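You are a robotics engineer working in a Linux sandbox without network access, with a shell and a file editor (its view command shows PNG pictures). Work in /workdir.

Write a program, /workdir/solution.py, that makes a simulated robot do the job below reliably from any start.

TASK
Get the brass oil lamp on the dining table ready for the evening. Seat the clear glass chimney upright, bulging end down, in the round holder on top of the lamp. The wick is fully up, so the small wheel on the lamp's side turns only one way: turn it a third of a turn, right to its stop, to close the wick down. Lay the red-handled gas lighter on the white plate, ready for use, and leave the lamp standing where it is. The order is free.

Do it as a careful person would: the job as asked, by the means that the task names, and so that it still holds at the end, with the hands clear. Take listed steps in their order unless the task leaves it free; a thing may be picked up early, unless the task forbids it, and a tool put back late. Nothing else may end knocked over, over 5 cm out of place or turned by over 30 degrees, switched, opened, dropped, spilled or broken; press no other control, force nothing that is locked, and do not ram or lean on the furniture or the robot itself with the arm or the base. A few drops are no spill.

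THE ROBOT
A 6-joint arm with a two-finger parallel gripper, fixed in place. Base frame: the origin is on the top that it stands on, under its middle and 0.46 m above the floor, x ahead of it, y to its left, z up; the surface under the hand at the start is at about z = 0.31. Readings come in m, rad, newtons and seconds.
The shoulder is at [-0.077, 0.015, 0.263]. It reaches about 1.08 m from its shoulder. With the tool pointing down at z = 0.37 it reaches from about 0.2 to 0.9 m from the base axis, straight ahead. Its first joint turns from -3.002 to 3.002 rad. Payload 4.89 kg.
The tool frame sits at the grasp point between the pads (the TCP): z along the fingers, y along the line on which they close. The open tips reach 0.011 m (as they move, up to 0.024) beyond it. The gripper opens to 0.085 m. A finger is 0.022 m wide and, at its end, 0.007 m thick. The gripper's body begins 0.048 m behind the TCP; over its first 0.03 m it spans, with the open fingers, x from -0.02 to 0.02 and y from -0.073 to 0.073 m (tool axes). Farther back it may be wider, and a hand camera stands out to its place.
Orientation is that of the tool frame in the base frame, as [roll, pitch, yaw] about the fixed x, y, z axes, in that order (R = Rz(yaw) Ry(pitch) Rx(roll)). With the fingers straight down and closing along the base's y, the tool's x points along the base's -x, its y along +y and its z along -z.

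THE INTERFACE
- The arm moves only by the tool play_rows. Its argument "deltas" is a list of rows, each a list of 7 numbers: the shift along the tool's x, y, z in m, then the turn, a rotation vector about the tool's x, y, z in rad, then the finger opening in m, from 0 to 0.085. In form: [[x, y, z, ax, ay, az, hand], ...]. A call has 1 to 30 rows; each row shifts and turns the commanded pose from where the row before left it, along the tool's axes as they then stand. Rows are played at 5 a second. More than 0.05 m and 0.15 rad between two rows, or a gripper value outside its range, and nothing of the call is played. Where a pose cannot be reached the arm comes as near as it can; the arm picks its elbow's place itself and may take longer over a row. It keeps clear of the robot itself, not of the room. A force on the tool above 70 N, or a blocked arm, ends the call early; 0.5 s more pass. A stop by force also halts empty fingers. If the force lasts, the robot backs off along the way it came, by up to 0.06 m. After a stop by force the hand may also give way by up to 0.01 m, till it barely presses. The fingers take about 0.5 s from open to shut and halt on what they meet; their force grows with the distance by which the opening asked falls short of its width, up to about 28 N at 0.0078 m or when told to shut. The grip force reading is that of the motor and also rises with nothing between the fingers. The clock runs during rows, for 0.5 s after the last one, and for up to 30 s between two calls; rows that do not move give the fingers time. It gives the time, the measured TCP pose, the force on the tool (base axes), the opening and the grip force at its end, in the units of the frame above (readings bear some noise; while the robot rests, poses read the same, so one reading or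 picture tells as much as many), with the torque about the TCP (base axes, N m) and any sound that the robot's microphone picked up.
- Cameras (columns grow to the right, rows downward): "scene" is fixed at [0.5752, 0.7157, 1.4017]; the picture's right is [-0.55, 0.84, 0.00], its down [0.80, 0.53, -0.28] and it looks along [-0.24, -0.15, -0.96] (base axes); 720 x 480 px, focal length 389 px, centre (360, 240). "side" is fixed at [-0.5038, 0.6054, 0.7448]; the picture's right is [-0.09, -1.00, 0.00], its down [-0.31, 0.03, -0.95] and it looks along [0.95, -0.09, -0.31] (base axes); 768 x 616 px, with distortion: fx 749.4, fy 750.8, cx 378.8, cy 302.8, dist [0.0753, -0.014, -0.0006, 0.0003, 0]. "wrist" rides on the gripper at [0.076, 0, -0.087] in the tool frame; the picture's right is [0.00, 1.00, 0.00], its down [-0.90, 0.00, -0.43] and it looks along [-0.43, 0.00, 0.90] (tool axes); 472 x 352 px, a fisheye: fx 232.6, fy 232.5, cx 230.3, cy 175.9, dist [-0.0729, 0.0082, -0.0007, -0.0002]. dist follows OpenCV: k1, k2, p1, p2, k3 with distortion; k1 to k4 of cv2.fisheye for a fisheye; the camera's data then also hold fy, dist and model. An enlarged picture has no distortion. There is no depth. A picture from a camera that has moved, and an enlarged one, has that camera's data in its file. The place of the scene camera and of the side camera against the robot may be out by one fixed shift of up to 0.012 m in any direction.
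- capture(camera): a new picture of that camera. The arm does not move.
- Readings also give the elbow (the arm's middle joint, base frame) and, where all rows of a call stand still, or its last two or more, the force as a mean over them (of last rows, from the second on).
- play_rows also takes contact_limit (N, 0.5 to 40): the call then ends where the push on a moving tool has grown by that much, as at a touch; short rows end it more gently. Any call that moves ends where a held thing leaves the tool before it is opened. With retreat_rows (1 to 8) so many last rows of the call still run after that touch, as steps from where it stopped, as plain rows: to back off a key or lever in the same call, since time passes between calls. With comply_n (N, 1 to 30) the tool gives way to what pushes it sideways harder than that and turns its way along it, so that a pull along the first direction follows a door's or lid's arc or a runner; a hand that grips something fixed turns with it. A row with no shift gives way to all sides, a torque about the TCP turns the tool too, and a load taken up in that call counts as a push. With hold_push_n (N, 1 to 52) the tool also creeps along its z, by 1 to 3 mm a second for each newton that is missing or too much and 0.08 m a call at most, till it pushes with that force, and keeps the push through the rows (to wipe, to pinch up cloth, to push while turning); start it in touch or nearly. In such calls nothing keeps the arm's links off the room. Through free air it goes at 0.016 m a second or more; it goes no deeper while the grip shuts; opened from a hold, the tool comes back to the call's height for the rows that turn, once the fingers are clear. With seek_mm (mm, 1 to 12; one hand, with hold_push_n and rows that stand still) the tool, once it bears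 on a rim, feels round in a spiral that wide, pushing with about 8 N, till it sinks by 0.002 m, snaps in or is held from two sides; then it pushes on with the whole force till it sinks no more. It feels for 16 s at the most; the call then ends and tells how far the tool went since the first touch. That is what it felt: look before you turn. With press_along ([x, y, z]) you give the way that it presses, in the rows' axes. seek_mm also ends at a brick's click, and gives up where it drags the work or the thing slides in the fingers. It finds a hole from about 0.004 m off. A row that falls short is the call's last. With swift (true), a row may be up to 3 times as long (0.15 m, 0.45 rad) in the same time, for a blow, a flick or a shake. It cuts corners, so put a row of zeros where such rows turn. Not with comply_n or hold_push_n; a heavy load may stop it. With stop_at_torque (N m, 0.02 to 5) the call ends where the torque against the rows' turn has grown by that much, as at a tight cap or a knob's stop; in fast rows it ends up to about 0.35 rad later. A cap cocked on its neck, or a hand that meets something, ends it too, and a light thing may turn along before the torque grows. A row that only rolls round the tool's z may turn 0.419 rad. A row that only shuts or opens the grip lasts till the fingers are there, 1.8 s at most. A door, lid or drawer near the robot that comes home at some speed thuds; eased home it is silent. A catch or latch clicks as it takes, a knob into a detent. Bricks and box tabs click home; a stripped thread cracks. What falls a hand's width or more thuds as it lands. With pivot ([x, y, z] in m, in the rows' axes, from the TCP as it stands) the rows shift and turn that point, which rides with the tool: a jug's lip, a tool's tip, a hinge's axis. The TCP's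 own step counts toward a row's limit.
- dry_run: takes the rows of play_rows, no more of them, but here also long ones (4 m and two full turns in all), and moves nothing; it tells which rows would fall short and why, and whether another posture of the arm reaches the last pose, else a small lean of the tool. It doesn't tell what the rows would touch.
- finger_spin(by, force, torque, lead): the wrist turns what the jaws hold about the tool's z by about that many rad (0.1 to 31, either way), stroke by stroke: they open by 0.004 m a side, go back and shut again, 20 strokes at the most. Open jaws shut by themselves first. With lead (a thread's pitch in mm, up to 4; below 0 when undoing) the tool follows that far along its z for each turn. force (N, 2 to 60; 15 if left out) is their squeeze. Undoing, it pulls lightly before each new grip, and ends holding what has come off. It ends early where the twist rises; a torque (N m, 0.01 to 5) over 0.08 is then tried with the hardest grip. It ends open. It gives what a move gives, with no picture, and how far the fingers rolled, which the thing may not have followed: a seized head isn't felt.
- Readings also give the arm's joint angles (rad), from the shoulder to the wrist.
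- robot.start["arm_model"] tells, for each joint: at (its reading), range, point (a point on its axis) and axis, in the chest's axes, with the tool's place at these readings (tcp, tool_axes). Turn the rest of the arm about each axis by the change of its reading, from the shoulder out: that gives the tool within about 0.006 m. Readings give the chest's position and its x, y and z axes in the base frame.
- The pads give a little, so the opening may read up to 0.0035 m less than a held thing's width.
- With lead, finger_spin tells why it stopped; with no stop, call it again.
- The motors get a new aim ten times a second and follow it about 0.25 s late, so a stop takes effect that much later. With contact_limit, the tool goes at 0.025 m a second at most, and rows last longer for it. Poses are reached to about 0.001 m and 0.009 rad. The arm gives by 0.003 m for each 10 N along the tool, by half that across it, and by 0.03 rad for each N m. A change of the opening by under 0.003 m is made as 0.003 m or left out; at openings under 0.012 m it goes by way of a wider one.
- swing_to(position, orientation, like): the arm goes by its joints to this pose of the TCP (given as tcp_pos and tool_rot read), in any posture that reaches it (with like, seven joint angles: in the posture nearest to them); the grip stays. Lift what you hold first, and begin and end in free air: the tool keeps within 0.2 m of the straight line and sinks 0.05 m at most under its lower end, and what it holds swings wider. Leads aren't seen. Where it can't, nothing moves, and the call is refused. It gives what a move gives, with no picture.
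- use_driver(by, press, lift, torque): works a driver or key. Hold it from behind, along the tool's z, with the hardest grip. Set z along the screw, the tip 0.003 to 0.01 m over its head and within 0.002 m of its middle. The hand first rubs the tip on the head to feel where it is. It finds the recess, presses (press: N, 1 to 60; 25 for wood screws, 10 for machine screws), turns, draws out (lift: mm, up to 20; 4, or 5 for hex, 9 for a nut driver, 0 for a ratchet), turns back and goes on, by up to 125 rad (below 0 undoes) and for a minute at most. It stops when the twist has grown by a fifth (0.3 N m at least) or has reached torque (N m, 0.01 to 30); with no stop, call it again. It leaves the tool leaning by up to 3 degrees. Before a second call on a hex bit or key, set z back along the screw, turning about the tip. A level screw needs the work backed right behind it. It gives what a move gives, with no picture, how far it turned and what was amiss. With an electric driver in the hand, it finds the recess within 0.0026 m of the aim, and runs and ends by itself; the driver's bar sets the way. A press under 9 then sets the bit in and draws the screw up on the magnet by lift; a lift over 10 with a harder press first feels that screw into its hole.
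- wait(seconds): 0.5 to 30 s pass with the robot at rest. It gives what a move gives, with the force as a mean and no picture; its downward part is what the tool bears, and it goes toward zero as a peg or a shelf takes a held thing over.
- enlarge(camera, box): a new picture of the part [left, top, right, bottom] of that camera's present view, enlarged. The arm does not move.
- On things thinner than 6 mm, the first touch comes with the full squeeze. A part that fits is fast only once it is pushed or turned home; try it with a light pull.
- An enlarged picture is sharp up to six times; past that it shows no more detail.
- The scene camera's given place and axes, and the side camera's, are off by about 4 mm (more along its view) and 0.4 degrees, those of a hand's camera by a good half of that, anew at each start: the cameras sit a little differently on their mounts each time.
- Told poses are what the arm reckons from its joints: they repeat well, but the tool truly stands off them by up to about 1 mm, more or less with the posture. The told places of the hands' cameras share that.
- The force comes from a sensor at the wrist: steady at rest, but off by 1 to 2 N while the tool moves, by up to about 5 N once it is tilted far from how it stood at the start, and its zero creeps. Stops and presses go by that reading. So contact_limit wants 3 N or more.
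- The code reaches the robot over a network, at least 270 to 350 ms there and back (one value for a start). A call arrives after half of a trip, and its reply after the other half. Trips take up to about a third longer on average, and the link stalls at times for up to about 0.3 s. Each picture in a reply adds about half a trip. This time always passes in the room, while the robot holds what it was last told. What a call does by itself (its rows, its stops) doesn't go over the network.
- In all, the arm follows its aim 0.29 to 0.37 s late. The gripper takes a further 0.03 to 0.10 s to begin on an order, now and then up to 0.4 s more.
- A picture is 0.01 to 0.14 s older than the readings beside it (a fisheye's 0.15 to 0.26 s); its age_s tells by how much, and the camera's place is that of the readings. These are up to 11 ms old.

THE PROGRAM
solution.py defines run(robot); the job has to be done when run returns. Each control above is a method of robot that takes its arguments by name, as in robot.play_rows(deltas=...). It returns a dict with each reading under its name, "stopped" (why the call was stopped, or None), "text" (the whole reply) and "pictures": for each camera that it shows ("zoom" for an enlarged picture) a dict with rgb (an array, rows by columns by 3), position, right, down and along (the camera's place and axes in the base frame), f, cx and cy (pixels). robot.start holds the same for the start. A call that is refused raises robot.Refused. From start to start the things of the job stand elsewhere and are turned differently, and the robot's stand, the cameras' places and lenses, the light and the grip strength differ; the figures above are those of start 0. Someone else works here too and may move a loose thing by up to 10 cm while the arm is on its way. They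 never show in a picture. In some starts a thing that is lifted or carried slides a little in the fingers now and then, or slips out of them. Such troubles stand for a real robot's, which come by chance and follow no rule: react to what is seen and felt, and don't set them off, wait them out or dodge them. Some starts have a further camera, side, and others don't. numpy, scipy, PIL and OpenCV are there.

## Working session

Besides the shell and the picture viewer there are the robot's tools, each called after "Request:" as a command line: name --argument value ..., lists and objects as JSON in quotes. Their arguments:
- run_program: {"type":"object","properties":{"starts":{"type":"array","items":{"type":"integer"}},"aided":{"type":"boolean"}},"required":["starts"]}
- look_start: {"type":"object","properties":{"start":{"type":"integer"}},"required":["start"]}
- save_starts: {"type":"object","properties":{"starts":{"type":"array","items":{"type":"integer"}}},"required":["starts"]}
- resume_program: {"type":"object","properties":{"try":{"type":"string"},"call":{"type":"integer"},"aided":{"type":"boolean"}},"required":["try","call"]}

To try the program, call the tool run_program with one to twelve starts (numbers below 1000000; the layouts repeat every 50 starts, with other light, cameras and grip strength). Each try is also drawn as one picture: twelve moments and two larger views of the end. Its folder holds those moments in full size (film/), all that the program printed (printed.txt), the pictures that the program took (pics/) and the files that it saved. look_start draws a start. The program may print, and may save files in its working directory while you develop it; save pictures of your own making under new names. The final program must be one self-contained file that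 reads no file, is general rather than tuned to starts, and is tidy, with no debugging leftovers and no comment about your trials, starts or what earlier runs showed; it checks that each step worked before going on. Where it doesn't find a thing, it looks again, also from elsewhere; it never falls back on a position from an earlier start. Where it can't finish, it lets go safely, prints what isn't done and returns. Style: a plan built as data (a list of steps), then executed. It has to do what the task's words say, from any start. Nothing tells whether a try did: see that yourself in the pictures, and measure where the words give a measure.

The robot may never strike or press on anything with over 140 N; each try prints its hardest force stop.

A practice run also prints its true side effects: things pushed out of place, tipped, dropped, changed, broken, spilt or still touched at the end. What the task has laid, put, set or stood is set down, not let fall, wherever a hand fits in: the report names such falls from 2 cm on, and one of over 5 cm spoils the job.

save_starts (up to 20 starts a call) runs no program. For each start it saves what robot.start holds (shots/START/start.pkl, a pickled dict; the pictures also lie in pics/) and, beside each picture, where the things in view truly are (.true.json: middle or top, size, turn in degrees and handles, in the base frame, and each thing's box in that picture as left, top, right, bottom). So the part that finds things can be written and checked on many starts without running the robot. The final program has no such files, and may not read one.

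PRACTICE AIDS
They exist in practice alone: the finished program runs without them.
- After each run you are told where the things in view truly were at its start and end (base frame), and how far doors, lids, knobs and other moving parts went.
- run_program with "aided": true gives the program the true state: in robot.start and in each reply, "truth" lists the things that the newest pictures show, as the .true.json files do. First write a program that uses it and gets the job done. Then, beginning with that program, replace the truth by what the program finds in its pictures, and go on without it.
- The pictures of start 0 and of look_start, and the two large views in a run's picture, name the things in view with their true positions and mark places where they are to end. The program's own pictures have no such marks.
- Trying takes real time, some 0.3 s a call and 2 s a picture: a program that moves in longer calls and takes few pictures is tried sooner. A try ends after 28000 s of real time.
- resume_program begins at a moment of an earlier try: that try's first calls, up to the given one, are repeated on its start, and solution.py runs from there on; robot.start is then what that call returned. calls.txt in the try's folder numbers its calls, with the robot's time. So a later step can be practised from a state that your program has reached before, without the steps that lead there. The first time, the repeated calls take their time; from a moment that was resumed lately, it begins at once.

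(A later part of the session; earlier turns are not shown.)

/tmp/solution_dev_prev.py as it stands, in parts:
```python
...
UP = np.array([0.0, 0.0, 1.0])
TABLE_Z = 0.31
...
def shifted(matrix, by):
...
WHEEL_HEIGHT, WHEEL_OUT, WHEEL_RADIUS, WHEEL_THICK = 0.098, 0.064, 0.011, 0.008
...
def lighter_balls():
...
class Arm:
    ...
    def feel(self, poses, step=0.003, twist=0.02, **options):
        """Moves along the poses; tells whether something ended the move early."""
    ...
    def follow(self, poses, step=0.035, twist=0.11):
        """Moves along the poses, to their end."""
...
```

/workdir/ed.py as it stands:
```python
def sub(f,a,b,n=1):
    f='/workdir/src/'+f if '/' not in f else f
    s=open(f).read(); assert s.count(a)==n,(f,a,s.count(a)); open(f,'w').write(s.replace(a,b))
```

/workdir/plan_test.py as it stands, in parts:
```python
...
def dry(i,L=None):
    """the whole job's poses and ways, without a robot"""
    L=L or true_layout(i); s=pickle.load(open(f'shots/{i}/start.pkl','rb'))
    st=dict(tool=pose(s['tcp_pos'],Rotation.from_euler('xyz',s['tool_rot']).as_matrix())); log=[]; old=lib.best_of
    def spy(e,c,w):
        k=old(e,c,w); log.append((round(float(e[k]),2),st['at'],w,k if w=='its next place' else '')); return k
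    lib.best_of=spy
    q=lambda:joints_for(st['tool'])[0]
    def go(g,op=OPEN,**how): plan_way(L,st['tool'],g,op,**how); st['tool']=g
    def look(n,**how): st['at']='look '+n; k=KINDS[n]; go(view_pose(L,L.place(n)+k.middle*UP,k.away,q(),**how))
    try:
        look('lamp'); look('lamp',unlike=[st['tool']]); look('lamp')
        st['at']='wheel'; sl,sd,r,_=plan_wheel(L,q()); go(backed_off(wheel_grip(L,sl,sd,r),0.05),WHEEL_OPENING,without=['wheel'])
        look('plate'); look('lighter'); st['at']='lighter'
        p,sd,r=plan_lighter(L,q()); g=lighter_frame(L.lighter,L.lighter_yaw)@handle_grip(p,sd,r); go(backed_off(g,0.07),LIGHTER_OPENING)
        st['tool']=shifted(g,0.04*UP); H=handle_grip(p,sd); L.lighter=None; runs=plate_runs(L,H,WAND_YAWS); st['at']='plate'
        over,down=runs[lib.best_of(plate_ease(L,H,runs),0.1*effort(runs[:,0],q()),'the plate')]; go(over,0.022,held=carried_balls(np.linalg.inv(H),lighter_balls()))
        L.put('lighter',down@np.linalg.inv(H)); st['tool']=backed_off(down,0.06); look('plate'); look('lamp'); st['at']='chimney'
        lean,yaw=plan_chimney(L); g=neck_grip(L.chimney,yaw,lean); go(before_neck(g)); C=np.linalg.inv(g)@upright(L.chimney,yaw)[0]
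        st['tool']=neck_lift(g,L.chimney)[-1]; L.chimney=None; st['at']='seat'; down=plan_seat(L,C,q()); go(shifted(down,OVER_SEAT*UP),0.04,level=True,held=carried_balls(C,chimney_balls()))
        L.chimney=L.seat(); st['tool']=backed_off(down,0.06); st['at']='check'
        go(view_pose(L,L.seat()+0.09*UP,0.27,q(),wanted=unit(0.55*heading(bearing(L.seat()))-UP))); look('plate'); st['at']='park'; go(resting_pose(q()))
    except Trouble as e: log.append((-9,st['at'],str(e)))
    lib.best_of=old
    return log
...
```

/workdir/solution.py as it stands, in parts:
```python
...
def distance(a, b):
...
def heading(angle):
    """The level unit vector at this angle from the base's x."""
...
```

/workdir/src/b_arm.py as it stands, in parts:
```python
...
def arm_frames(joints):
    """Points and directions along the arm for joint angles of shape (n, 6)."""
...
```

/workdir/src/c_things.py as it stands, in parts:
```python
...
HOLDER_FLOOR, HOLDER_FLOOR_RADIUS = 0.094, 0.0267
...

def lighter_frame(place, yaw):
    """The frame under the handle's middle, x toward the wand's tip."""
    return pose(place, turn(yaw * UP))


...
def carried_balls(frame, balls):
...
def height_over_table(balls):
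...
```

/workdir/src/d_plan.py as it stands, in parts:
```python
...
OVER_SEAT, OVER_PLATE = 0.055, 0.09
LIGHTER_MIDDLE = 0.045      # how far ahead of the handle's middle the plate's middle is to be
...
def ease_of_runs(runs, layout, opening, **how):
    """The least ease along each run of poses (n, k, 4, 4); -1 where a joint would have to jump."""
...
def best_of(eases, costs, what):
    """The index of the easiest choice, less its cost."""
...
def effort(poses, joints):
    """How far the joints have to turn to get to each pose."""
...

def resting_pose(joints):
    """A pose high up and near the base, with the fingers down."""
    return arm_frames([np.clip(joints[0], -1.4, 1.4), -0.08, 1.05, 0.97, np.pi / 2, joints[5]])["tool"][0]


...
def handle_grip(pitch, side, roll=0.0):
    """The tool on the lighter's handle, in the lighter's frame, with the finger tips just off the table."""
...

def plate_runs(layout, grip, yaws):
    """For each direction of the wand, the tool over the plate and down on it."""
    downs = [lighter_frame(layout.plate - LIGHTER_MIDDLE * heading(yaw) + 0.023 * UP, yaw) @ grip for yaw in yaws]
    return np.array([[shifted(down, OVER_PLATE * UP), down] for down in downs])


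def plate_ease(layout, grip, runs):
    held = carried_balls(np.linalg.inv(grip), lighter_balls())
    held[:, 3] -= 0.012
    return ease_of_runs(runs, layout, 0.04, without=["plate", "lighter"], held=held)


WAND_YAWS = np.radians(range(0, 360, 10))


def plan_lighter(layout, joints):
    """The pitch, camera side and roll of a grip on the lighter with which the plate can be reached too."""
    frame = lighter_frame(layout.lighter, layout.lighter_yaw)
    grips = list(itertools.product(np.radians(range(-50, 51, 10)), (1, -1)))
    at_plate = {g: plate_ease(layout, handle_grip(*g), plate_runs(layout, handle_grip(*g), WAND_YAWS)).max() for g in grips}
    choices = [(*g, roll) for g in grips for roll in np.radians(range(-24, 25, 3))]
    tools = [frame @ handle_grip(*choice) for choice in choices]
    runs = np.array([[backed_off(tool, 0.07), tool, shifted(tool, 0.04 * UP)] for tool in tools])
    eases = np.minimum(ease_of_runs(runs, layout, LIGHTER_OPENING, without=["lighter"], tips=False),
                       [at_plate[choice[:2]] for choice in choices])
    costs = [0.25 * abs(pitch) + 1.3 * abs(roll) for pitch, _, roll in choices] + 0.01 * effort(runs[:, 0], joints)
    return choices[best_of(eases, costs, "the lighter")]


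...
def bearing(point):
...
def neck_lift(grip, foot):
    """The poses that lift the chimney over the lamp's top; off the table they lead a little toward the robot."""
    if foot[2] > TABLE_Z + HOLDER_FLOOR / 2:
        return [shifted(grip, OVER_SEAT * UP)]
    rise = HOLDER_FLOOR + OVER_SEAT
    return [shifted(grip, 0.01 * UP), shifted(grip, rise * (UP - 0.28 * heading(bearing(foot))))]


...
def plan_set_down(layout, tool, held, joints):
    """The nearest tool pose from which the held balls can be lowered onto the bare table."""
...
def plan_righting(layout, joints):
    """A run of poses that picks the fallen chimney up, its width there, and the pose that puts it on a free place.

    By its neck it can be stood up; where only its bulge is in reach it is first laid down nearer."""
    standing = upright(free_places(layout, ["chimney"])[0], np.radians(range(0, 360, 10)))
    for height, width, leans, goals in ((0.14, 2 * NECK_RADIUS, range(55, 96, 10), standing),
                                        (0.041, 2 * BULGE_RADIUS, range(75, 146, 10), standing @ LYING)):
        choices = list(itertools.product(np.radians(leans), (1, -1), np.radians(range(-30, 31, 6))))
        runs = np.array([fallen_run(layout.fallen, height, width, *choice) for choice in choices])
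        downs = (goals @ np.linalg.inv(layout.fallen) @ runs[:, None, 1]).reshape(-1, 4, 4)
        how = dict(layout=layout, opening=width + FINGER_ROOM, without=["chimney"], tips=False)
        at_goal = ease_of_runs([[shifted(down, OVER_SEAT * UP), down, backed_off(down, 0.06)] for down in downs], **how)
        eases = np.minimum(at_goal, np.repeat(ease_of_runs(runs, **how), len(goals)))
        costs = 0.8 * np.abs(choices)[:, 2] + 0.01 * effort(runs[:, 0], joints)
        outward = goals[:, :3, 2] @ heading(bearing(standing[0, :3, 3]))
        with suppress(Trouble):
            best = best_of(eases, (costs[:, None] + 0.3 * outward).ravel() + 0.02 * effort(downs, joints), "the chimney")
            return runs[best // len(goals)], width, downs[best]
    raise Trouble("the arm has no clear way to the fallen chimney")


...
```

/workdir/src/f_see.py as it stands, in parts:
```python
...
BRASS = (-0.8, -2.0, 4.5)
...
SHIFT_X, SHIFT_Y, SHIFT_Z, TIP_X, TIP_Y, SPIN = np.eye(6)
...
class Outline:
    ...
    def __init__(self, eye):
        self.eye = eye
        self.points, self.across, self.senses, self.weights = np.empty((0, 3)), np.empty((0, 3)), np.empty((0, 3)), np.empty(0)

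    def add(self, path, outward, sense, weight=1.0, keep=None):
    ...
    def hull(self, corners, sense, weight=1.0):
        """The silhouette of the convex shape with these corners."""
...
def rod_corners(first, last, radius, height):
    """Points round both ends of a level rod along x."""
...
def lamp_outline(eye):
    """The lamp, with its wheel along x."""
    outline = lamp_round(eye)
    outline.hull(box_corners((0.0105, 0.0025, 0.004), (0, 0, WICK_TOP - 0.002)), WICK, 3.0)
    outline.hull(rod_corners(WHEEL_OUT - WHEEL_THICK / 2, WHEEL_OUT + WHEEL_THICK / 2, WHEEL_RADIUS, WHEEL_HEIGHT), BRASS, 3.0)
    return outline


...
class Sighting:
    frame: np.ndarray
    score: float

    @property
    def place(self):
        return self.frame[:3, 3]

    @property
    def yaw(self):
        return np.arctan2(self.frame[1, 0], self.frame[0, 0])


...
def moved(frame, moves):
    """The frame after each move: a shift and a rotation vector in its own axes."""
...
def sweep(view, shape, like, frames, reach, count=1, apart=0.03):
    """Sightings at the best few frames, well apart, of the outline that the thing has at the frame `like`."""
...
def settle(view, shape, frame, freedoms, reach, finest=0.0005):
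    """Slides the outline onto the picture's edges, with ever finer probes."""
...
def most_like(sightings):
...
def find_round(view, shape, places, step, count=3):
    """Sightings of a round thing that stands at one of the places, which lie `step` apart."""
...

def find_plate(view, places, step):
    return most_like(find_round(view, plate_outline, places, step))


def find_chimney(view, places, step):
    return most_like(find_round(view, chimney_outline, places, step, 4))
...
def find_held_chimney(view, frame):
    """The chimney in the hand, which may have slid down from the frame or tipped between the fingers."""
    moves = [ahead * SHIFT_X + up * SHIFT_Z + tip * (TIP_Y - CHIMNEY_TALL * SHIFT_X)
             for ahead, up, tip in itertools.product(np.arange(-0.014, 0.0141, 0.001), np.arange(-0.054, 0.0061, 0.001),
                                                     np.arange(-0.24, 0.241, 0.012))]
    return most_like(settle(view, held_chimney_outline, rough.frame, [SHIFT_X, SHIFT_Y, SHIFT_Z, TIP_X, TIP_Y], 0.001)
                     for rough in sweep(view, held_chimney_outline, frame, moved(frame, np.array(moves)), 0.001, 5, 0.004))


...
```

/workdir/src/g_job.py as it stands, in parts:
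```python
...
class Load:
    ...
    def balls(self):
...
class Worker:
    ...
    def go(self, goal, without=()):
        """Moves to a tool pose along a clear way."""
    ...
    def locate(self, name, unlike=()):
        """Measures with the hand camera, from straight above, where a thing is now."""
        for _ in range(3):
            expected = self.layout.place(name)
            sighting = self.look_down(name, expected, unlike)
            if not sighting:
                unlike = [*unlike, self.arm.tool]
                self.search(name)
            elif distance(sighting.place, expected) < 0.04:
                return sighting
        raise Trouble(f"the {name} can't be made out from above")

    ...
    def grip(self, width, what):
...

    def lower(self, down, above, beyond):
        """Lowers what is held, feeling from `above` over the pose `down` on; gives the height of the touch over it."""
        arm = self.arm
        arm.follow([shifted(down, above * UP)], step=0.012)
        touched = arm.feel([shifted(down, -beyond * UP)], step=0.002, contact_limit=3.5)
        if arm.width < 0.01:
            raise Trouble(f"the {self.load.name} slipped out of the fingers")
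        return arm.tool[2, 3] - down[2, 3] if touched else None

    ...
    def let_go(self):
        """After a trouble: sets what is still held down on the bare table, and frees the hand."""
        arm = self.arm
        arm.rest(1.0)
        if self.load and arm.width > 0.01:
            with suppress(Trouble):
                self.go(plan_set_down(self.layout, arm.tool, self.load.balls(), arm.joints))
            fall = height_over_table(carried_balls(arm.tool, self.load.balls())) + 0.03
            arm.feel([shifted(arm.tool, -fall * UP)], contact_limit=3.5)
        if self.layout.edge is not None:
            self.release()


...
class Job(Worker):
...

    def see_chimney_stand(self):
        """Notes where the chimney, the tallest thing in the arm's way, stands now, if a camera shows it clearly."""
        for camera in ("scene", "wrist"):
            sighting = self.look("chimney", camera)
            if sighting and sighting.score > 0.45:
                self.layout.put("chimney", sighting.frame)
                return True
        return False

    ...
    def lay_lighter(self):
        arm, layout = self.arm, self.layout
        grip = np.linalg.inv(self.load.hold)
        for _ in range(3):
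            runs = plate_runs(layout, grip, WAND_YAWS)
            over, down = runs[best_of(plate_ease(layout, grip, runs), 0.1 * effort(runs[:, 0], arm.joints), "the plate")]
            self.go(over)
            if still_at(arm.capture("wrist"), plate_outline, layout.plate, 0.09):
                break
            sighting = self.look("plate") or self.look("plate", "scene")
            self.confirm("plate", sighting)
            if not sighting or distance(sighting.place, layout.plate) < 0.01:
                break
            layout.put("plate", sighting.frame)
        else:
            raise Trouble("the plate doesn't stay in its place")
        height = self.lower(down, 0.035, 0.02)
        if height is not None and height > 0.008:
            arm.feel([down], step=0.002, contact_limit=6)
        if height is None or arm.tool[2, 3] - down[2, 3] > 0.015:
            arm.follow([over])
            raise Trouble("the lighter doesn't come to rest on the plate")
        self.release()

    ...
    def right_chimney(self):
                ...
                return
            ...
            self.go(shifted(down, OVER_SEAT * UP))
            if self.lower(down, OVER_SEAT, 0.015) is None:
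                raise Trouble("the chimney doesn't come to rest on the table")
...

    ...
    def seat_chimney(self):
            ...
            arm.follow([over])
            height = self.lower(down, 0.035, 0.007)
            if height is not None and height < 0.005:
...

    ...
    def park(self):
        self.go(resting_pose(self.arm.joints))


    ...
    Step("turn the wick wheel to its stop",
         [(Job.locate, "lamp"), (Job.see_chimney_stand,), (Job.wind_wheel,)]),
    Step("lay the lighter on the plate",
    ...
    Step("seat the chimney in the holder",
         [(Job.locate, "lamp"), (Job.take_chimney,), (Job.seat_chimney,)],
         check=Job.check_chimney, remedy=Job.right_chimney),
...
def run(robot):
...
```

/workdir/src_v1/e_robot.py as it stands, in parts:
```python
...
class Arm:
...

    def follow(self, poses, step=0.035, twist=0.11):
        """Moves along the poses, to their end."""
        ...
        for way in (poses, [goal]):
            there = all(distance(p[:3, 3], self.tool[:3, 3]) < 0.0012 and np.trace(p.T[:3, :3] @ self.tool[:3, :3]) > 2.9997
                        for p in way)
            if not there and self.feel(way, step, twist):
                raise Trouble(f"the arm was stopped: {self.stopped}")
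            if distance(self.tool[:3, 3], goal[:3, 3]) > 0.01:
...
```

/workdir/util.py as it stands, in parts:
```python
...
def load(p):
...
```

```bash
cd /workdir && python3 - <<'E'
from ed import sub
sub('g_job.py','''        if self.load and arm.width > 0.01:
            with suppress(Trouble):
                self.go(plan_set_down(self.layout, arm.tool, self.load.balls(), arm.joints))
            fall = height_over_table(carried_balls(arm.tool, self.load.balls())) + 0.03
            arm.feel([shifted(arm.tool, -fall * UP)], contact_limit=3.5)
        if self.layout.edge is not None:
''','''        for posture in (arm.joints, resting_joints(arm.joints)):
            if not self.load or arm.width < 0.01:
                break
            with suppress(Trouble):
                self.go(plan_set_down(self.layout, arm.tool, self.load.balls(), posture))
            fall = height_over_table(carried_balls(arm.tool, self.load.balls())) + 0.03
            if arm.feel([shifted(arm.tool, -fall * UP)], contact_limit=3.5):
                break
        if self.layout.edge is not None:
''')
sub('d_plan.py','''def resting_pose(joints):
    """A pose high up and near the base, with the fingers down."""
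    return arm_frames([np.clip(joints[0], -1.4, 1.4), -0.08, 1.05, 0.97, np.pi / 2, joints[5]])["tool"][0]
''','''def resting_joints(joints):
    """The nearest posture with the hand high up, near the base and pointing down."""
    return np.array([np.clip(joints[0], -1.4, 1.4), -0.08, 1.05, 0.97, np.pi / 2, joints[5]])
''')
sub('g_job.py','self.go(resting_pose(self.arm.joints))','self.go(arm_frames(resting_joints(self.arm.joints))["tool"][0])')
sub('g_job.py','if self.lower(down, OVER_SEAT, 0.015) is None:','if self.lower(down, 0.015) is None:')
sub('g_job.py','self.lower(down, 0.035, 0.02)','self.lower(down, 0.02)')
sub('g_job.py','self.lower(down, 0.035, 0.007)','self.lower(down, 0.007)')
sub('g_job.py','''    def lower(self, down, above, beyond):
        """Lowers what is held, feeling from `above` over the pose `down` on; gives the height of the touch over it."""
        arm = self.arm
        arm.follow([shifted(down, above * UP)], step=0.012)
''','''    def lower(self, down, beyond):
        """Lowers what is held by feel, at most `beyond` the pose `down`; gives the height of the touch over it."""
        arm = self.arm
        arm.follow([shifted(down, 0.035 * UP)], step=0.012)
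''')
sub('g_job.py','''    def see_chimney_stand(self):
''','''    def locate_lamp(self):
        """Measures the lamp anew, unless the chimney stands on it and hides it."""
        if self.layout.chimney is None or not on_lamp(self.layout.chimney):
            self.locate("lamp")

    def see_chimney_stand(self):
''')
sub('g_job.py','[(Job.locate, "lamp"), (Job.see_chimney_stand,), (Job.wind_wheel,)]','[(Job.locate_lamp,), (Job.see_chimney_stand,), (Job.wind_wheel,)]')
sub('g_job.py','[(Job.locate, "lamp"), (Job.take_chimney,), (Job.seat_chimney,)]','[(Job.locate_lamp,), (Job.take_chimney,), (Job.seat_chimney,)]')
sub('d_plan.py','    if foot[2] > TABLE_Z + HOLDER_FLOOR / 2:\n','    if on_lamp(foot):\n')
sub('c_things.py','''def lighter_frame(place, yaw):''','''def on_lamp(foot):
    """Whether a chimney with its foot there stands on the lamp and not on the table."""
    return foot[2] > TABLE_Z + HOLDER_FLOOR / 2


def lighter_frame(place, yaw):''')
sub('f_see.py','''
    @property
    def yaw(self):
        return np.arctan2(self.frame[1, 0], self.frame[0, 0])
''','')
sub('f_see.py','''def find_plate(view, places, step):
    return most_like(find_round(view, plate_outline, places, step))


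''','')
E
cat >> lib.py <<'E'
def resting_pose(j): return arm_frames(resting_joints(j))["tool"][0]
E
cat src/[a-g]_*.py > /tmp/s.py; awk 'length>120{print FILENAME": "FNR": "length}' src/*.py; python3 -m pyflakes /tmp/s.py; python3 - <<'E'
import ast,re,collections
s=open('/tmp/s.py').read(); t=ast.parse(s)
names=[n.name for n in ast.walk(t) if isinstance(n,(ast.FunctionDef,ast.ClassDef))]
for n in t.body:
    if isinstance(n,ast.Assign):
        names+=[x.id for x in ast.walk(n.targets[0]) if isinstance(x,ast.Name)]
print([n for n in names if len(re.findall(r'\b'+n+r'\b',s))<2])
E
```

```text
src/d_plan.py: 129: 124
src/d_plan.py: 239: 121
src/e_robot.py: 89: 124
src/f_see.py: 36: 127
src/f_see.py: 127: 127
src/f_see.py: 315: 123
src/g_job.py: 315: 121
[]
python3.13: No module named pyflakes
```

```bash
cd /workdir && python3 - <<'E'
from ed import sub
sub('d_plan.py','''    at_plate = {g: plate_ease(layout, handle_grip(*g), plate_runs(layout, handle_grip(*g), WAND_YAWS)).max() for g in grips}
''','''    at_plate = {g: plate_runs(layout, handle_grip(*g))[1].max() for g in grips}
''')
sub('d_plan.py','''def plate_runs(layout, grip, yaws):
    """For each direction of the wand, the tool over the plate and down on it."""
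    downs = [lighter_frame(layout.plate - LIGHTER_MIDDLE * heading(yaw) + 0.023 * UP, yaw) @ grip for yaw in yaws]
    return np.array([[shifted(down, OVER_PLATE * UP), down] for down in downs])


def plate_ease(layout, grip, runs):
    held = carried_balls(np.linalg.inv(grip), lighter_balls())
    held[:, 3] -= 0.012
    return ease_of_runs(runs, layout, 0.04, without=["plate", "lighter"], held=held)


WAND_YAWS = np.radians(range(0, 360, 10))
''','''def plate_runs(layout, grip):
    """For each direction of the wand, the tool over the plate and down on it; and the ease of each such run."""
    downs = [lighter_frame(layout.plate - LIGHTER_MIDDLE * heading(yaw) + 0.023 * UP, yaw) @ grip
             for yaw in np.radians(range(0, 360, 10))]
    runs = np.array([[shifted(down, OVER_PLATE * UP), down] for down in downs])
    held = carried_balls(np.linalg.inv(grip), lighter_balls())
    held[:, 3] -= 0.012
    return runs, ease_of_runs(runs, layout, 0.04, without=["plate", "lighter"], held=held)


def plan_plate(layout, grip, joints):
    """The tool over the plate and down on it, for the lighter held in this grip."""
    runs, eases = plate_runs(layout, grip)
    return runs[best_of(eases, 0.1 * effort(runs[:, 0], joints), "the plate")]
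''')
sub('g_job.py','''        grip = np.linalg.inv(self.load.hold)
        for _ in range(3):
            runs = plate_runs(layout, grip, WAND_YAWS)
            over, down = runs[best_of(plate_ease(layout, grip, runs), 0.1 * effort(runs[:, 0], arm.joints), "the plate")]
''','''        for _ in range(3):
            over, down = plan_plate(layout, np.linalg.inv(self.load.hold), arm.joints)
''')
sub('d_plan.py','''        costs = 0.8 * np.abs(choices)[:, 2] + 0.01 * effort(runs[:, 0], joints)
        outward = goals[:, :3, 2] @ heading(bearing(standing[0, :3, 3]))
        with suppress(Trouble):
            best = best_of(eases, (costs[:, None] + 0.3 * outward).ravel() + 0.02 * effort(downs, joints), "the chimney")
''','''        grip_costs = 0.8 * np.abs(choices)[:, 2] + 0.01 * effort(runs[:, 0], joints)
        outward = goals[:, :3, 2] @ heading(bearing(standing[0, :3, 3]))
        costs = (grip_costs[:, None] + 0.3 * outward).ravel() + 0.02 * effort(downs, joints)
        with suppress(Trouble):
            best = best_of(eases, costs, "the chimney")
''')
sub('e_robot.py','''            there = all(distance(p[:3, 3], self.tool[:3, 3]) < 0.0012 and np.trace(p.T[:3, :3] @ self.tool[:3, :3]) > 2.9997
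                        for p in way)
            if not there and self.feel(way, step, twist):
''','''            if not all(map(self.is_at, way)) and self.feel(way, step, twist):
''')
sub('e_robot.py','''    def follow(self, poses''','''    def is_at(self, tool):
        turned = Rotation.from_matrix(tool[:3, :3].T @ self.tool[:3, :3]).magnitude()
        return distance(tool[:3, 3], self.tool[:3, 3]) < 0.0012 and turned < 0.0173

    def follow(self, poses''')
sub('f_see.py','''        self.points, self.across, self.senses, self.weights = np.empty((0, 3)), np.empty((0, 3)), np.empty((0, 3)), np.empty(0)
''','''        self.points, self.across, self.senses = np.empty((3, 0, 3))
        self.weights = np.empty(0)
''')
sub('f_see.py','''    outline.hull(rod_corners(WHEEL_OUT - WHEEL_THICK / 2, WHEEL_OUT + WHEEL_THICK / 2, WHEEL_RADIUS, WHEEL_HEIGHT), BRASS, 3.0)
''','''    wheel = rod_corners(WHEEL_OUT - WHEEL_THICK / 2, WHEEL_OUT + WHEEL_THICK / 2, WHEEL_RADIUS, WHEEL_HEIGHT)
    outline.hull(wheel, BRASS, 3.0)
''')
sub('f_see.py','''    return most_like(settle(view, held_chimney_outline, rough.frame, [SHIFT_X, SHIFT_Y, SHIFT_Z, TIP_X, TIP_Y], 0.001)
                     for rough in sweep(view, held_chimney_outline, frame, moved(frame, np.array(moves)), 0.001, 5, 0.004))
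''','''    found = sweep(view, held_chimney_outline, frame, moved(frame, np.array(moves)), 0.001, 5, 0.004)
    return most_like(settle(view, held_chimney_outline, rough.frame, [SHIFT_X, SHIFT_Y, SHIFT_Z, TIP_X, TIP_Y], 0.001)
                     for rough in found)
''')
sub('./plan_test.py','runs=plate_runs(L,H,WAND_YAWS); ','')
sub('./plan_test.py',"runs[lib.best_of(plate_ease(L,H,runs),0.1*effort(runs[:,0],q()),'the plate')]","plan_plate(L,H,q())")
E
awk 'length>120{print FILENAME": "FNR": "length}' src/*.py; python3 plan_test.py; cat src/[a-g]_*.py dbg.py > solution.py; python3 -c "import solution"; cat stats.py
```

```text
11 [(0.58, 'chimney', 'the chimney', '')]
19 [(0.54, 'lighter', 'the lighter', '')]
1.1604230213165283
import sys,glob,re,numpy as np
from collections import defaultdict
np.set_printoptions(precision=2,suppress=True,linewidth=170)
S=defaultdict(list); nums=lambda s:[float(x) for x in re.findall(r'-?\d+\.?\d*',s)]
for f in sorted(sum((glob.glob(a+'/log.txt') for a in sys.argv[1:]),[])):
    name=f.split('/')[1]; cal=False; tq=[]
    for l in open(f):
        w=l.split(); k=w[2]; rest=' '.join(w[3:])
        if k=='cal': cal=True; S['cal'].append((name,np.abs(nums(rest))))
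        if k=='spot':
            if 'NONE' in l: print(name,l.strip()); continue
            n=nums(' '.join(w[5:])); S[f'spot {w[3]} {w[4]} {"cal" if cal else "raw"}'].append((name,[n[0],np.hypot(*n[4:6]) if len(n)>5 else 0]))
        if k=='still':
            n=nums(' '.join(w[5:])); S['still '+w[3]].append((name,[n[0],np.hypot(*n[1:3])]))
            if w[4]!='True': print(name,l.strip())
        if k=='held': n=nums(rest); S['held'].append((name,[n[0],np.linalg.norm(n[1:4]),np.hypot(*n[4:6])]))
        if k=='seated': n=nums(rest); S['seated'].append((name,[n[0],np.linalg.norm(n[1:4]),np.hypot(*n[4:6])]))
        if k=='touch': S['touch '+w[3]].append((name,[float(w[4]) if w[4]!='None' else -99]))
        if k=='grip': S['grip '+w[3]].append((name,[1000*float(w[4])]))
        if k=='torque':
            tq.append(nums(rest))
            if len(tq)==2: S['torque '+('probe' if tq[0][1]==0 else 'stop')].append((name,[tq[1][0]-tq[0][0],tq[0][1]])); tq=[]
for k in sorted(S):
    A=np.array([v for _,v in S[k]]); print('%-26s'%k,len(A),'min',A.min(0),'med',np.median(A,0),'max',A.max(0),S[k][A[:,0].argmin()][0][4:],S[k][A[:,min(1,A.shape[1]-1)].argmax()][0][4:])
```

Request:
run_program --starts '[86,87,88,89,90,91,92,93,95,96,97,98]' --aided true

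```text
start 86: the program ran to its end; ended at 231 s after 116 calls; force stops 0; side effects: none; picture: runs/017_start86/film.png
truly, at the start (base frame, m): lamp chimney middle [0.671, 0.742, 0.4], turned 122.0 degrees; oil lamp gallery top [0.256, 0.518, 0.404], turned -157.0 degrees; wick wheel middle [0.199, 0.494, 0.408], turned to 120.0 degrees (shut 0.0, open 120.0); gas lighter middle [0.315, 0.707, 0.324], turned 46.0 degrees; side plate middle [0.022, 0.532, 0.322], turned -63.0 degrees; oil lamp middle [0.256, 0.518, 0.363], turned -157.0 degrees
truly, at the end (base frame, m): lamp chimney middle [0.257, 0.518, 0.495], turned 168.0 degrees; oil lamp gallery top [0.256, 0.517, 0.404], turned -158.0 degrees; wick wheel middle [0.199, 0.494, 0.408], turned to 0.0 degrees (shut 0.0, open 120.0); gas lighter middle [0.034, 0.553, 0.342], turned 60.0 degrees; side plate middle [0.022, 0.532, 0.322], turned -63.0 degrees; lighter trigger middle [0.014, 0.519, 0.363], slid to -0.0 (shut 0.0, open 0.006); oil lamp middle [0.256, 0.517, 0.363], turned -158.0 degrees
truly, parts that move: wick wheel turns from 0 (shut) to 120 (open) degrees: 120 at the start, -0 to 120 on the way, 0 at the end; lighter trigger slides from 0 (shut) to 6 (open) mm: -0 at the start, -0 to -0 on the way, -0 at the end
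The lamp is ready.

start 87: the program ran to its end; ended at 222 s after 115 calls; force stops 0; side effects: none; picture: runs/017_start87/film.png
truly, at the start (base frame, m): lamp chimney middle [0.571, 0.54, 0.4], turned 94.0 degrees; oil lamp gallery top [0.416, 0.558, 0.404], turned -67.0 degrees; wick wheel middle [0.44, 0.5, 0.408], turned to 120.0 degrees (shut 0.0, open 120.0); gas lighter middle [0.474, 0.773, 0.324], turned 0.0 degrees; side plate middle [0.09, 0.52, 0.322], turned 42.0 degrees; oil lamp middle [0.416, 0.558, 0.363], turned -67.0 degrees
truly, at the end (base frame, m): lamp chimney middle [0.418, 0.56, 0.495], turned 105.0 degrees; oil lamp gallery top [0.417, 0.56, 0.404], turned -69.0 degrees; wick wheel middle [0.44, 0.502, 0.408], turned to 0.0 degrees (shut 0.0, open 120.0); gas lighter middle [0.107, 0.502, 0.342], turned -50.0 degrees; side plate middle [0.09, 0.52, 0.322], turned 42.0 degrees; lighter trigger middle [0.081, 0.532, 0.363], slid to -0.0 (shut 0.0, open 0.006); oil lamp middle [0.417, 0.56, 0.363], turned -69.0 degrees
truly, parts that move: wick wheel turns from 0 (shut) to 120 (open) degrees: 120 at the start, -0 to 120 on the way, 0 at the end; lighter trigger slides from 0 (shut) to 6 (open) mm: -0 at the start, -0 to -0 on the way, -0 at the end
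The lamp is ready.

start 88: the program ran to its end; ended at 206 s after 104 calls; force stops 0; side effects: none; picture: runs/017_start88/film.png
truly, at the start (base frame, m): lamp chimney middle [0.744, 0.649, 0.4], turned 48.0 degrees; oil lamp gallery top [0.482, 0.582, 0.404], turned -126.0 degrees; wick wheel middle [0.446, 0.531, 0.408], turned to 120.0 degrees (shut 0.0, open 120.0); gas lighter middle [0.229, 0.728, 0.324], turned -158.0 degrees; side plate middle [0.162, 0.445, 0.322], turned -139.0 degrees; oil lamp middle [0.482, 0.582, 0.363], turned -126.0 degrees
truly, at the end (base frame, m): lamp chimney middle [0.484, 0.582, 0.495], turned 56.0 degrees; oil lamp gallery top [0.483, 0.581, 0.404], turned -126.0 degrees; wick wheel middle [0.446, 0.531, 0.408], turned to 0.0 degrees (shut 0.0, open 120.0); gas lighter middle [0.139, 0.434, 0.342], turned -160.0 degrees; side plate middle [0.162, 0.445, 0.322], turned -139.0 degrees; lighter trigger middle [0.176, 0.448, 0.363], slid to -0.0 (shut 0.0, open 0.006); oil lamp middle [0.483, 0.581, 0.363], turned -126.0 degrees
truly, parts that move: wick wheel turns from 0 (shut) to 120 (open) degrees: 120 at the start, -0 to 120 on the way, 0 at the end; lighter trigger slides from 0 (shut) to 6 (open) mm: -0 at the start, -0 to -0 on the way, -0 at the end
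The lamp is ready.

start 89: the program ran to its end; ended at 213 s after 102 calls; force stops 0; side effects: none; picture: runs/017_start89/film.png
truly, at the start (base frame, m): lamp chimney middle [0.611, 0.475, 0.4], turned -39.0 degrees; oil lamp gallery top [0.375, 0.452, 0.404], turned -109.0 degrees; wick wheel middle [0.355, 0.393, 0.408], turned to 120.0 degrees (shut 0.0, open 120.0); gas lighter middle [0.425, 0.82, 0.324], turned 0.0 degrees; side plate middle [0.187, 0.543, 0.322], turned 92.0 degrees; oil lamp middle [0.375, 0.452, 0.363], turned -109.0 degrees
truly, at the end (base frame, m): lamp chimney middle [0.375, 0.451, 0.495], turned 6.0 degrees; oil lamp gallery top [0.375, 0.45, 0.404], turned -109.0 degrees; wick wheel middle [0.354, 0.391, 0.408], turned to 0.0 degrees (shut 0.0, open 120.0); gas lighter middle [0.191, 0.516, 0.342], turned -80.0 degrees; side plate middle [0.187, 0.543, 0.322], turned 92.0 degrees; lighter trigger middle [0.184, 0.556, 0.362], slid to -0.0 (shut 0.0, open 0.006); oil lamp middle [0.375, 0.45, 0.363], turned -109.0 degrees
truly, parts that move: wick wheel turns from 0 (shut) to 120 (open) degrees: 120 at the start, -0 to 120 on the way, 0 at the end; lighter trigger slides from 0 (shut) to 6 (open) mm: -0 at the start, -0 to -0 on the way, -0 at the end
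The lamp is ready.

start 90: the program ran to its end; ended at 203 s after 104 calls; force stops 0; side effects: none; picture: runs/017_start90/film.png
truly, at the start (base frame, m): lamp chimney middle [0.512, 0.471, 0.4], turned 20.0 degrees; oil lamp gallery top [0.301, 0.446, 0.404], turned -154.0 degrees; wick wheel middle [0.245, 0.419, 0.408], turned to 120.0 degrees (shut 0.0, open 120.0); gas lighter middle [0.427, 0.725, 0.324], turned 25.0 degrees; side plate middle [0.078, 0.534, 0.322], turned 146.0 degrees; oil lamp middle [0.301, 0.446, 0.363], turned -154.0 degrees
truly, at the end (base frame, m): lamp chimney middle [0.302, 0.445, 0.495], turned 76.0 degrees; oil lamp gallery top [0.303, 0.445, 0.404], turned -156.0 degrees; wick wheel middle [0.246, 0.42, 0.408], turned to 0.0 degrees (shut 0.0, open 120.0); gas lighter middle [0.096, 0.55, 0.342], turned 40.0 degrees; side plate middle [0.078, 0.534, 0.322], turned 146.0 degrees; lighter trigger middle [0.066, 0.524, 0.363], slid to -0.0 (shut 0.0, open 0.006); oil lamp middle [0.303, 0.445, 0.363], turned -156.0 degrees
truly, parts that move: wick wheel turns from 0 (shut) to 120 (open) degrees: 120 at the start, -0 to 120 on the way, 0 at the end; lighter trigger slides from 0 (shut) to 6 (open) mm: -0 at the start, -0 to -0 on the way, -0 at the end
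The lamp is ready.

start 91: the program ran to its end; ended at 194 s after 102 calls; force stops 0; side effects: none; picture: runs/017_start91/film.png
truly, at the start (base frame, m): lamp chimney middle [0.531, 0.738, 0.4], turned 118.0 degrees; oil lamp gallery top [0.436, 0.563, 0.404], turned -87.0 degrees; wick wheel middle [0.439, 0.501, 0.408], turned to 120.0 degrees (shut 0.0, open 120.0); gas lighter middle [0.194, 0.688, 0.324], turned 147.0 degrees; side plate middle [0.109, 0.455, 0.322], turned 89.0 degrees
truly, at the end (base frame, m): lamp chimney middle [0.437, 0.564, 0.495], turned 111.0 degrees; oil lamp gallery top [0.437, 0.565, 0.404], turned -88.0 degrees; wick wheel middle [0.439, 0.502, 0.408], turned to 0.0 degrees (shut 0.0, open 120.0); gas lighter middle [0.086, 0.461, 0.342], turned 160.0 degrees; side plate middle [0.109, 0.455, 0.322], turned 89.0 degrees; lighter trigger middle [0.124, 0.448, 0.363], slid to -0.0 (shut 0.0, open 0.006); oil lamp middle [0.437, 0.565, 0.363], turned -88.0 degrees
truly, parts that move: wick wheel turns from 0 (shut) to 120 (open) degrees: 120 at the start, -0 to 120 on the way, 0 at the end; lighter trigger slides from 0 (shut) to 6 (open) mm: -0 at the start, -0 to -0 on the way, -0 at the end
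The lamp is ready.

start 92: the program ran to its end; ended at 201 s after 102 calls; force stops 0; side effects: none; picture: runs/017_start92/film.png
truly, at the start (base frame, m): lamp chimney middle [0.758, 0.685, 0.4], turned -48.0 degrees; oil lamp gallery top [0.407, 0.532, 0.404], turned -104.0 degrees; wick wheel middle [0.392, 0.471, 0.408], turned to 120.0 degrees (shut 0.0, open 120.0); gas lighter middle [0.498, 0.634, 0.324], turned -93.0 degrees; side plate middle [0.177, 0.496, 0.322], turned -87.0 degrees; oil lamp middle [0.407, 0.532, 0.363], turned -104.0 degrees
truly, at the end (base frame, m): lamp chimney middle [0.407, 0.53, 0.495], turned -44.0 degrees; oil lamp gallery top [0.406, 0.53, 0.404], turned -105.0 degrees; wick wheel middle [0.391, 0.469, 0.408], turned to 0.0 degrees (shut 0.0, open 120.0); gas lighter middle [0.182, 0.47, 0.342], turned -80.0 degrees; side plate middle [0.177, 0.496, 0.322], turned -87.0 degrees; lighter trigger middle [0.175, 0.509, 0.362], slid to -0.0 (shut 0.0, open 0.006); oil lamp middle [0.406, 0.53, 0.363], turned -105.0 degrees
truly, parts that move: wick wheel turns from 0 (shut) to 120 (open) degrees: 120 at the start, -0 to 120 on the way, 0 at the end; lighter trigger slides from 0 (shut) to 6 (open) mm: -0 at the start, -0 to -0 on the way, -0 at the end
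The lamp is ready.

start 93: the program ran to its end; ended at 220 s after 105 calls; force stops 0; side effects: none; picture: runs/017_start93/film.png
truly, at the start (base frame, m): lamp chimney middle [0.816, 0.506, 0.4], turned -113.0 degrees; oil lamp gallery top [0.366, 0.459, 0.404], turned -130.0 degrees; wick wheel middle [0.326, 0.411, 0.408], turned to 120.0 degrees (shut 0.0, open 120.0); gas lighter middle [0.299, 0.692, 0.324], turned -142.0 degrees; side plate middle [0.035, 0.54, 0.322], turned -20.0 degrees; oil lamp middle [0.366, 0.459, 0.363], turned -130.0 degrees
truly, at the end (base frame, m): lamp chimney middle [0.366, 0.458, 0.495], turned -66.0 degrees; oil lamp gallery top [0.365, 0.458, 0.404], turned -130.0 degrees; wick wheel middle [0.326, 0.41, 0.408], turned to 0.0 degrees (shut 0.0, open 120.0); gas lighter middle [0.021, 0.519, 0.342], turned -120.0 degrees; side plate middle [0.035, 0.54, 0.322], turned -20.0 degrees; lighter trigger middle [0.041, 0.554, 0.363], slid to -0.0 (shut 0.0, open 0.006); oil lamp middle [0.365, 0.458, 0.363], turned -130.0 degrees
truly, parts that move: wick wheel turns from 0 (shut) to 120 (open) degrees: 120 at the start, -0 to 120 on the way, 0 at the end; lighter trigger slides from 0 (shut) to 6 (open) mm: -0 at the start, -0 to -0 on the way, -0 at the end
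The lamp is ready.

start 95: the program ran to its end; ended at 226 s after 107 calls; force stops 0; side effects: none; picture: runs/017_start95/film.png
truly, at the start (base frame, m): lamp chimney middle [0.788, 0.668, 0.4], turned -117.0 degrees; oil lamp gallery top [0.557, 0.525, 0.404], turned -40.0 degrees; wick wheel middle [0.605, 0.485, 0.408], turned to 120.0 degrees (shut 0.0, open 120.0); gas lighter middle [0.425, 0.82, 0.324], turned 0.0 degrees; side plate middle [0.093, 0.551, 0.322], turned -7.0 degrees
truly, at the end (base frame, m): lamp chimney middle [0.56, 0.527, 0.495], turned -117.0 degrees; oil lamp gallery top [0.559, 0.526, 0.404], turned -43.0 degrees; wick wheel middle [0.605, 0.484, 0.408], turned to 0.0 degrees (shut 0.0, open 120.0); gas lighter middle [0.098, 0.526, 0.342], turned -81.0 degrees; side plate middle [0.093, 0.551, 0.322], turned -7.0 degrees; lighter trigger middle [0.092, 0.566, 0.363], slid to -0.0 (shut 0.0, open 0.006)
truly, parts that move: wick wheel turns from 0 (shut) to 120 (open) degrees: 120 at the start, -0 to 120 on the way, 0 at the end; lighter trigger slides from 0 (shut) to 6 (open) mm: -0 at the start, -0 to -0 on the way, -0 at the end
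The lamp is ready.

start 96: the program ran to its end; ended at 207 s after 101 calls; force stops 0; side effects: none; picture: runs/017_start96/film.png
truly, at the start (base frame, m): lamp chimney middle [0.708, 0.421, 0.4], turned 63.0 degrees; oil lamp gallery top [0.578, 0.511, 0.404], turned -148.0 degrees; wick wheel middle [0.526, 0.477, 0.408], turned to 120.0 degrees (shut 0.0, open 120.0); gas lighter middle [0.326, 0.74, 0.324], turned -1.0 degrees; side plate middle [0.242, 0.425, 0.322], turned -3.0 degrees
truly, at the end (base frame, m): lamp chimney middle [0.578, 0.51, 0.495], turned 75.0 degrees; oil lamp gallery top [0.578, 0.511, 0.404], turned -147.0 degrees; wick wheel middle [0.525, 0.477, 0.408], turned to 0.0 degrees (shut 0.0, open 120.0); gas lighter middle [0.267, 0.418, 0.342], turned -10.0 degrees; side plate middle [0.242, 0.425, 0.322], turned -3.0 degrees; lighter trigger middle [0.227, 0.425, 0.363], slid to -0.0 (shut 0.0, open 0.006); oil lamp middle [0.578, 0.511, 0.363], turned -147.0 degrees
truly, parts that move: wick wheel turns from 0 (shut) to 120 (open) degrees: 120 at the start, -0 to 120 on the way, 0 at the end; lighter trigger slides from 0 (shut) to 6 (open) mm: -0 at the start, -0 to -0 on the way, -0 at the end
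The lamp is ready.

start 97: the program ran to its end; ended at 227 s after 108 calls; force stops 0; side effects: none; picture: runs/017_start97/film.png
truly, at the start (base frame, m): lamp chimney middle [0.753, 0.432, 0.4], turned 96.0 degrees; oil lamp gallery top [0.542, 0.54, 0.404], turned -50.0 degrees; wick wheel middle [0.582, 0.492, 0.408], turned to 120.0 degrees (shut 0.0, open 120.0); gas lighter middle [0.425, 0.82, 0.324], turned 0.0 degrees; side plate middle [0.223, 0.47, 0.322], turned 114.0 degrees
truly, at the end (base frame, m): lamp chimney middle [0.542, 0.542, 0.495], turned 113.0 degrees; oil lamp gallery top [0.543, 0.541, 0.404], turned -52.0 degrees; wick wheel middle [0.581, 0.492, 0.408], turned to 0.0 degrees (shut 0.0, open 120.0); gas lighter middle [0.236, 0.447, 0.342], turned -60.0 degrees; side plate middle [0.223, 0.47, 0.322], turned 114.0 degrees; lighter trigger middle [0.216, 0.482, 0.363], slid to -0.0 (shut 0.0, open 0.006)
truly, parts that move: wick wheel turns from 0 (shut) to 120 (open) degrees: 120 at the start, -0 to 120 on the way, 0 at the end; lighter trigger slides from 0 (shut) to 6 (open) mm: -0 at the start, -0 to -0 on the way, -0 at the end
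The lamp is ready.

start 98: the program ran to its end; ended at 237 s after 110 calls; force stops 0; side effects: none; picture: runs/017_start98/film.png
truly, at the start (base frame, m): lamp chimney middle [0.718, 0.635, 0.4], turned -103.0 degrees; oil lamp gallery top [0.468, 0.624, 0.404], turned -48.0 degrees; wick wheel middle [0.51, 0.577, 0.408], turned to 120.0 degrees (shut 0.0, open 120.0); gas lighter middle [0.425, 0.82, 0.324], turned 0.0 degrees; side plate middle [0.068, 0.636, 0.322], turned -69.0 degrees
truly, at the end (base frame, m): lamp chimney middle [0.469, 0.624, 0.495], turned -91.0 degrees; oil lamp gallery top [0.469, 0.626, 0.404], turned -50.0 degrees; wick wheel middle [0.509, 0.578, 0.408], turned to 0.0 degrees (shut 0.0, open 120.0); gas lighter middle [0.087, 0.621, 0.342], turned -40.0 degrees; side plate middle [0.068, 0.636, 0.322], turned -69.0 degrees; lighter trigger middle [0.057, 0.646, 0.363], slid to -0.0 (shut 0.0, open 0.006)
truly, parts that move: wick wheel turns from 0 (shut) to 120 (open) degrees: 120 at the start, -0 to 120 on the way, 0 at the end; lighter trigger slides from 0 (shut) to 6 (open) mm: -0 at the start, -0 to -0 on the way, -0 at the end
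The lamp is ready.
```

```bash
cd /workdir; python3 stats.py 'runs/017_*'; grep -h "TRUTH\|SOUND" runs/017_*/log.txt | cut -c1-170 | head -30
```

```text
017_start90 109.2 #62 spot scene chimney NONE
017_start90 109.2 #63 spot wrist chimney NONE
cal                        12 min [0.5 0.1 0.  0.1 0.3 0.4] med [1.45 1.4  2.   7.6  5.35 9.35] max [ 2.7  3.9  4.9 12.5 16.3 15.1] start89 start91
grip chimney               12 min [38.] med [40.] max [41.] start98 start91
grip lighter               12 min [21.8] med [22.] max [22.1] start91 start87
grip wheel                 50 min [21.5] med [21.6] max [21.8] start91 start88
held                       24 min [0.64 0.22 0.14] med [0.69 0.81 0.31] max [0.72 5.93 2.82] start88 start98
seated                     24 min [0.51 0.55 0.1 ] med [0.69 1.47 0.28] max [0.71 2.9  0.67] start96 start98
spot scene chimney cal     23 min [0.53 0.1 ] med [0.6  0.92] max [0.69 4.55] start96 start86
spot scene chimney raw     12 min [0.39 2.28] med [ 0.55 11.73] max [ 0.63 21.4 ] start88 start92
spot scene lamp raw        12 min [0.44 1.08] med [ 0.54 10.73] max [ 0.61 20.72] start86 start92
spot scene lighter raw     12 min [0.47 0.54] med [ 0.5  10.59] max [ 0.51 19.38] start92 start92
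spot scene plate raw       12 min [0.49 2.69] med [0.55 9.59] max [ 0.57 19.21] start87 start92
spot wrist chimney cal     12 min [0.53 0.1 ] med [0.57 0.51] max [0.66 2.31] start93 start95
spot wrist lamp cal        24 min [0.56 0.1 ] med [0.6  0.64] max [0.62 1.5 ] start88 start95
spot wrist lamp raw        24 min [0.4 0.6] med [0.59 2.3 ] max [0.62 4.2 ] start98 start91
spot wrist lighter cal     48 min [0.35 0.1 ] med [0.43 1.34] max [0.5  3.72] start98 start90
spot wrist plate cal       36 min [0.4 0.3] med [0.47 1.35] max [0.53 3.64] start88 start96
still lamp_round           12 min [0.35 0.28] med [0.36 0.52] max [0.41 0.89] start88 start90
still plate_outline        12 min [0.31 0.3 ] med [0.42 1.94] max [0.47 3.47] start88 start95
torque probe               13 min [-0.03  0.  ] med [0. 0.] max [0.13 0.  ] start97 start86
torque stop                13 min [ 0.05 92.  ] med [ 0.21 92.  ] max [  0.35 133.  ] start86 start86
touch chimney              12 min [0.8] med [1.55] max [2.3] start87 start92
touch lighter              12 min [-0.5] med [1.4] max [4.4] start96 start91
 159.2 #84 TRUTH gas lighter [0.034, 0.553, 0.348] 60.0 0 -> [0.034, 0.553, 0.342] 60.0 3 tcp [-0.0041, 0.4876, 0.3608] w 0.0459
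 148.2 #79 TRUTH gas lighter [0.474, 0.774, 0.363] 1.0 0 -> [0.108, 0.501, 0.429] -50.0 4 tcp [0.0542, 0.5638, 0.4502] w 0.0221
 147.4 #74 TRUTH gas lighter [0.139, 0.434, 0.349] -160.0 0 -> [0.139, 0.434, 0.342] -160.0 3 tcp [0.2112, 0.461, 0.3611] w 0.0461
 144.6 #71 TRUTH gas lighter [0.191, 0.517, 0.349] -80.0 0 -> [0.191, 0.516, 0.342] -80.0 3 tcp [0.1761, 0.6026, 0.3618] w 0.0464
 128.0 #68 TRUTH gas lighter [0.194, 0.687, 0.363] 147.0 0 -> [0.087, 0.461, 0.428] 160.0 5 tcp [0.1572, 0.4357, 0.4505] w 0.0218
 151.1 #72 TRUTH gas lighter [0.021, 0.52, 0.348] -120.0 0 -> [0.021, 0.519, 0.342] -120.0 3 tcp [0.0597, 0.5861, 0.3612] w 0.0459
 153.6 #75 TRUTH gas lighter [0.098, 0.527, 0.349] -80.0 0 -> [0.098, 0.526, 0.342] -81.0 3 tcp [0.0848, 0.611, 0.3622] w 0.0459
 149.1 #70 TRUTH gas lighter [0.425, 0.82, 0.363] 0.0 1 -> [0.087, 0.621, 0.428] -40.0 4 tcp [0.0211, 0.677, 0.4504] w 0.022
 208.3 #94 TRUTH lamp chimney [0.688, 0.607, 0.545] -104.0 3 -> [0.469, 0.626, 0.548] -91.0 0 tcp [0.469, 0.6267, 0.6114] w 0.038
```

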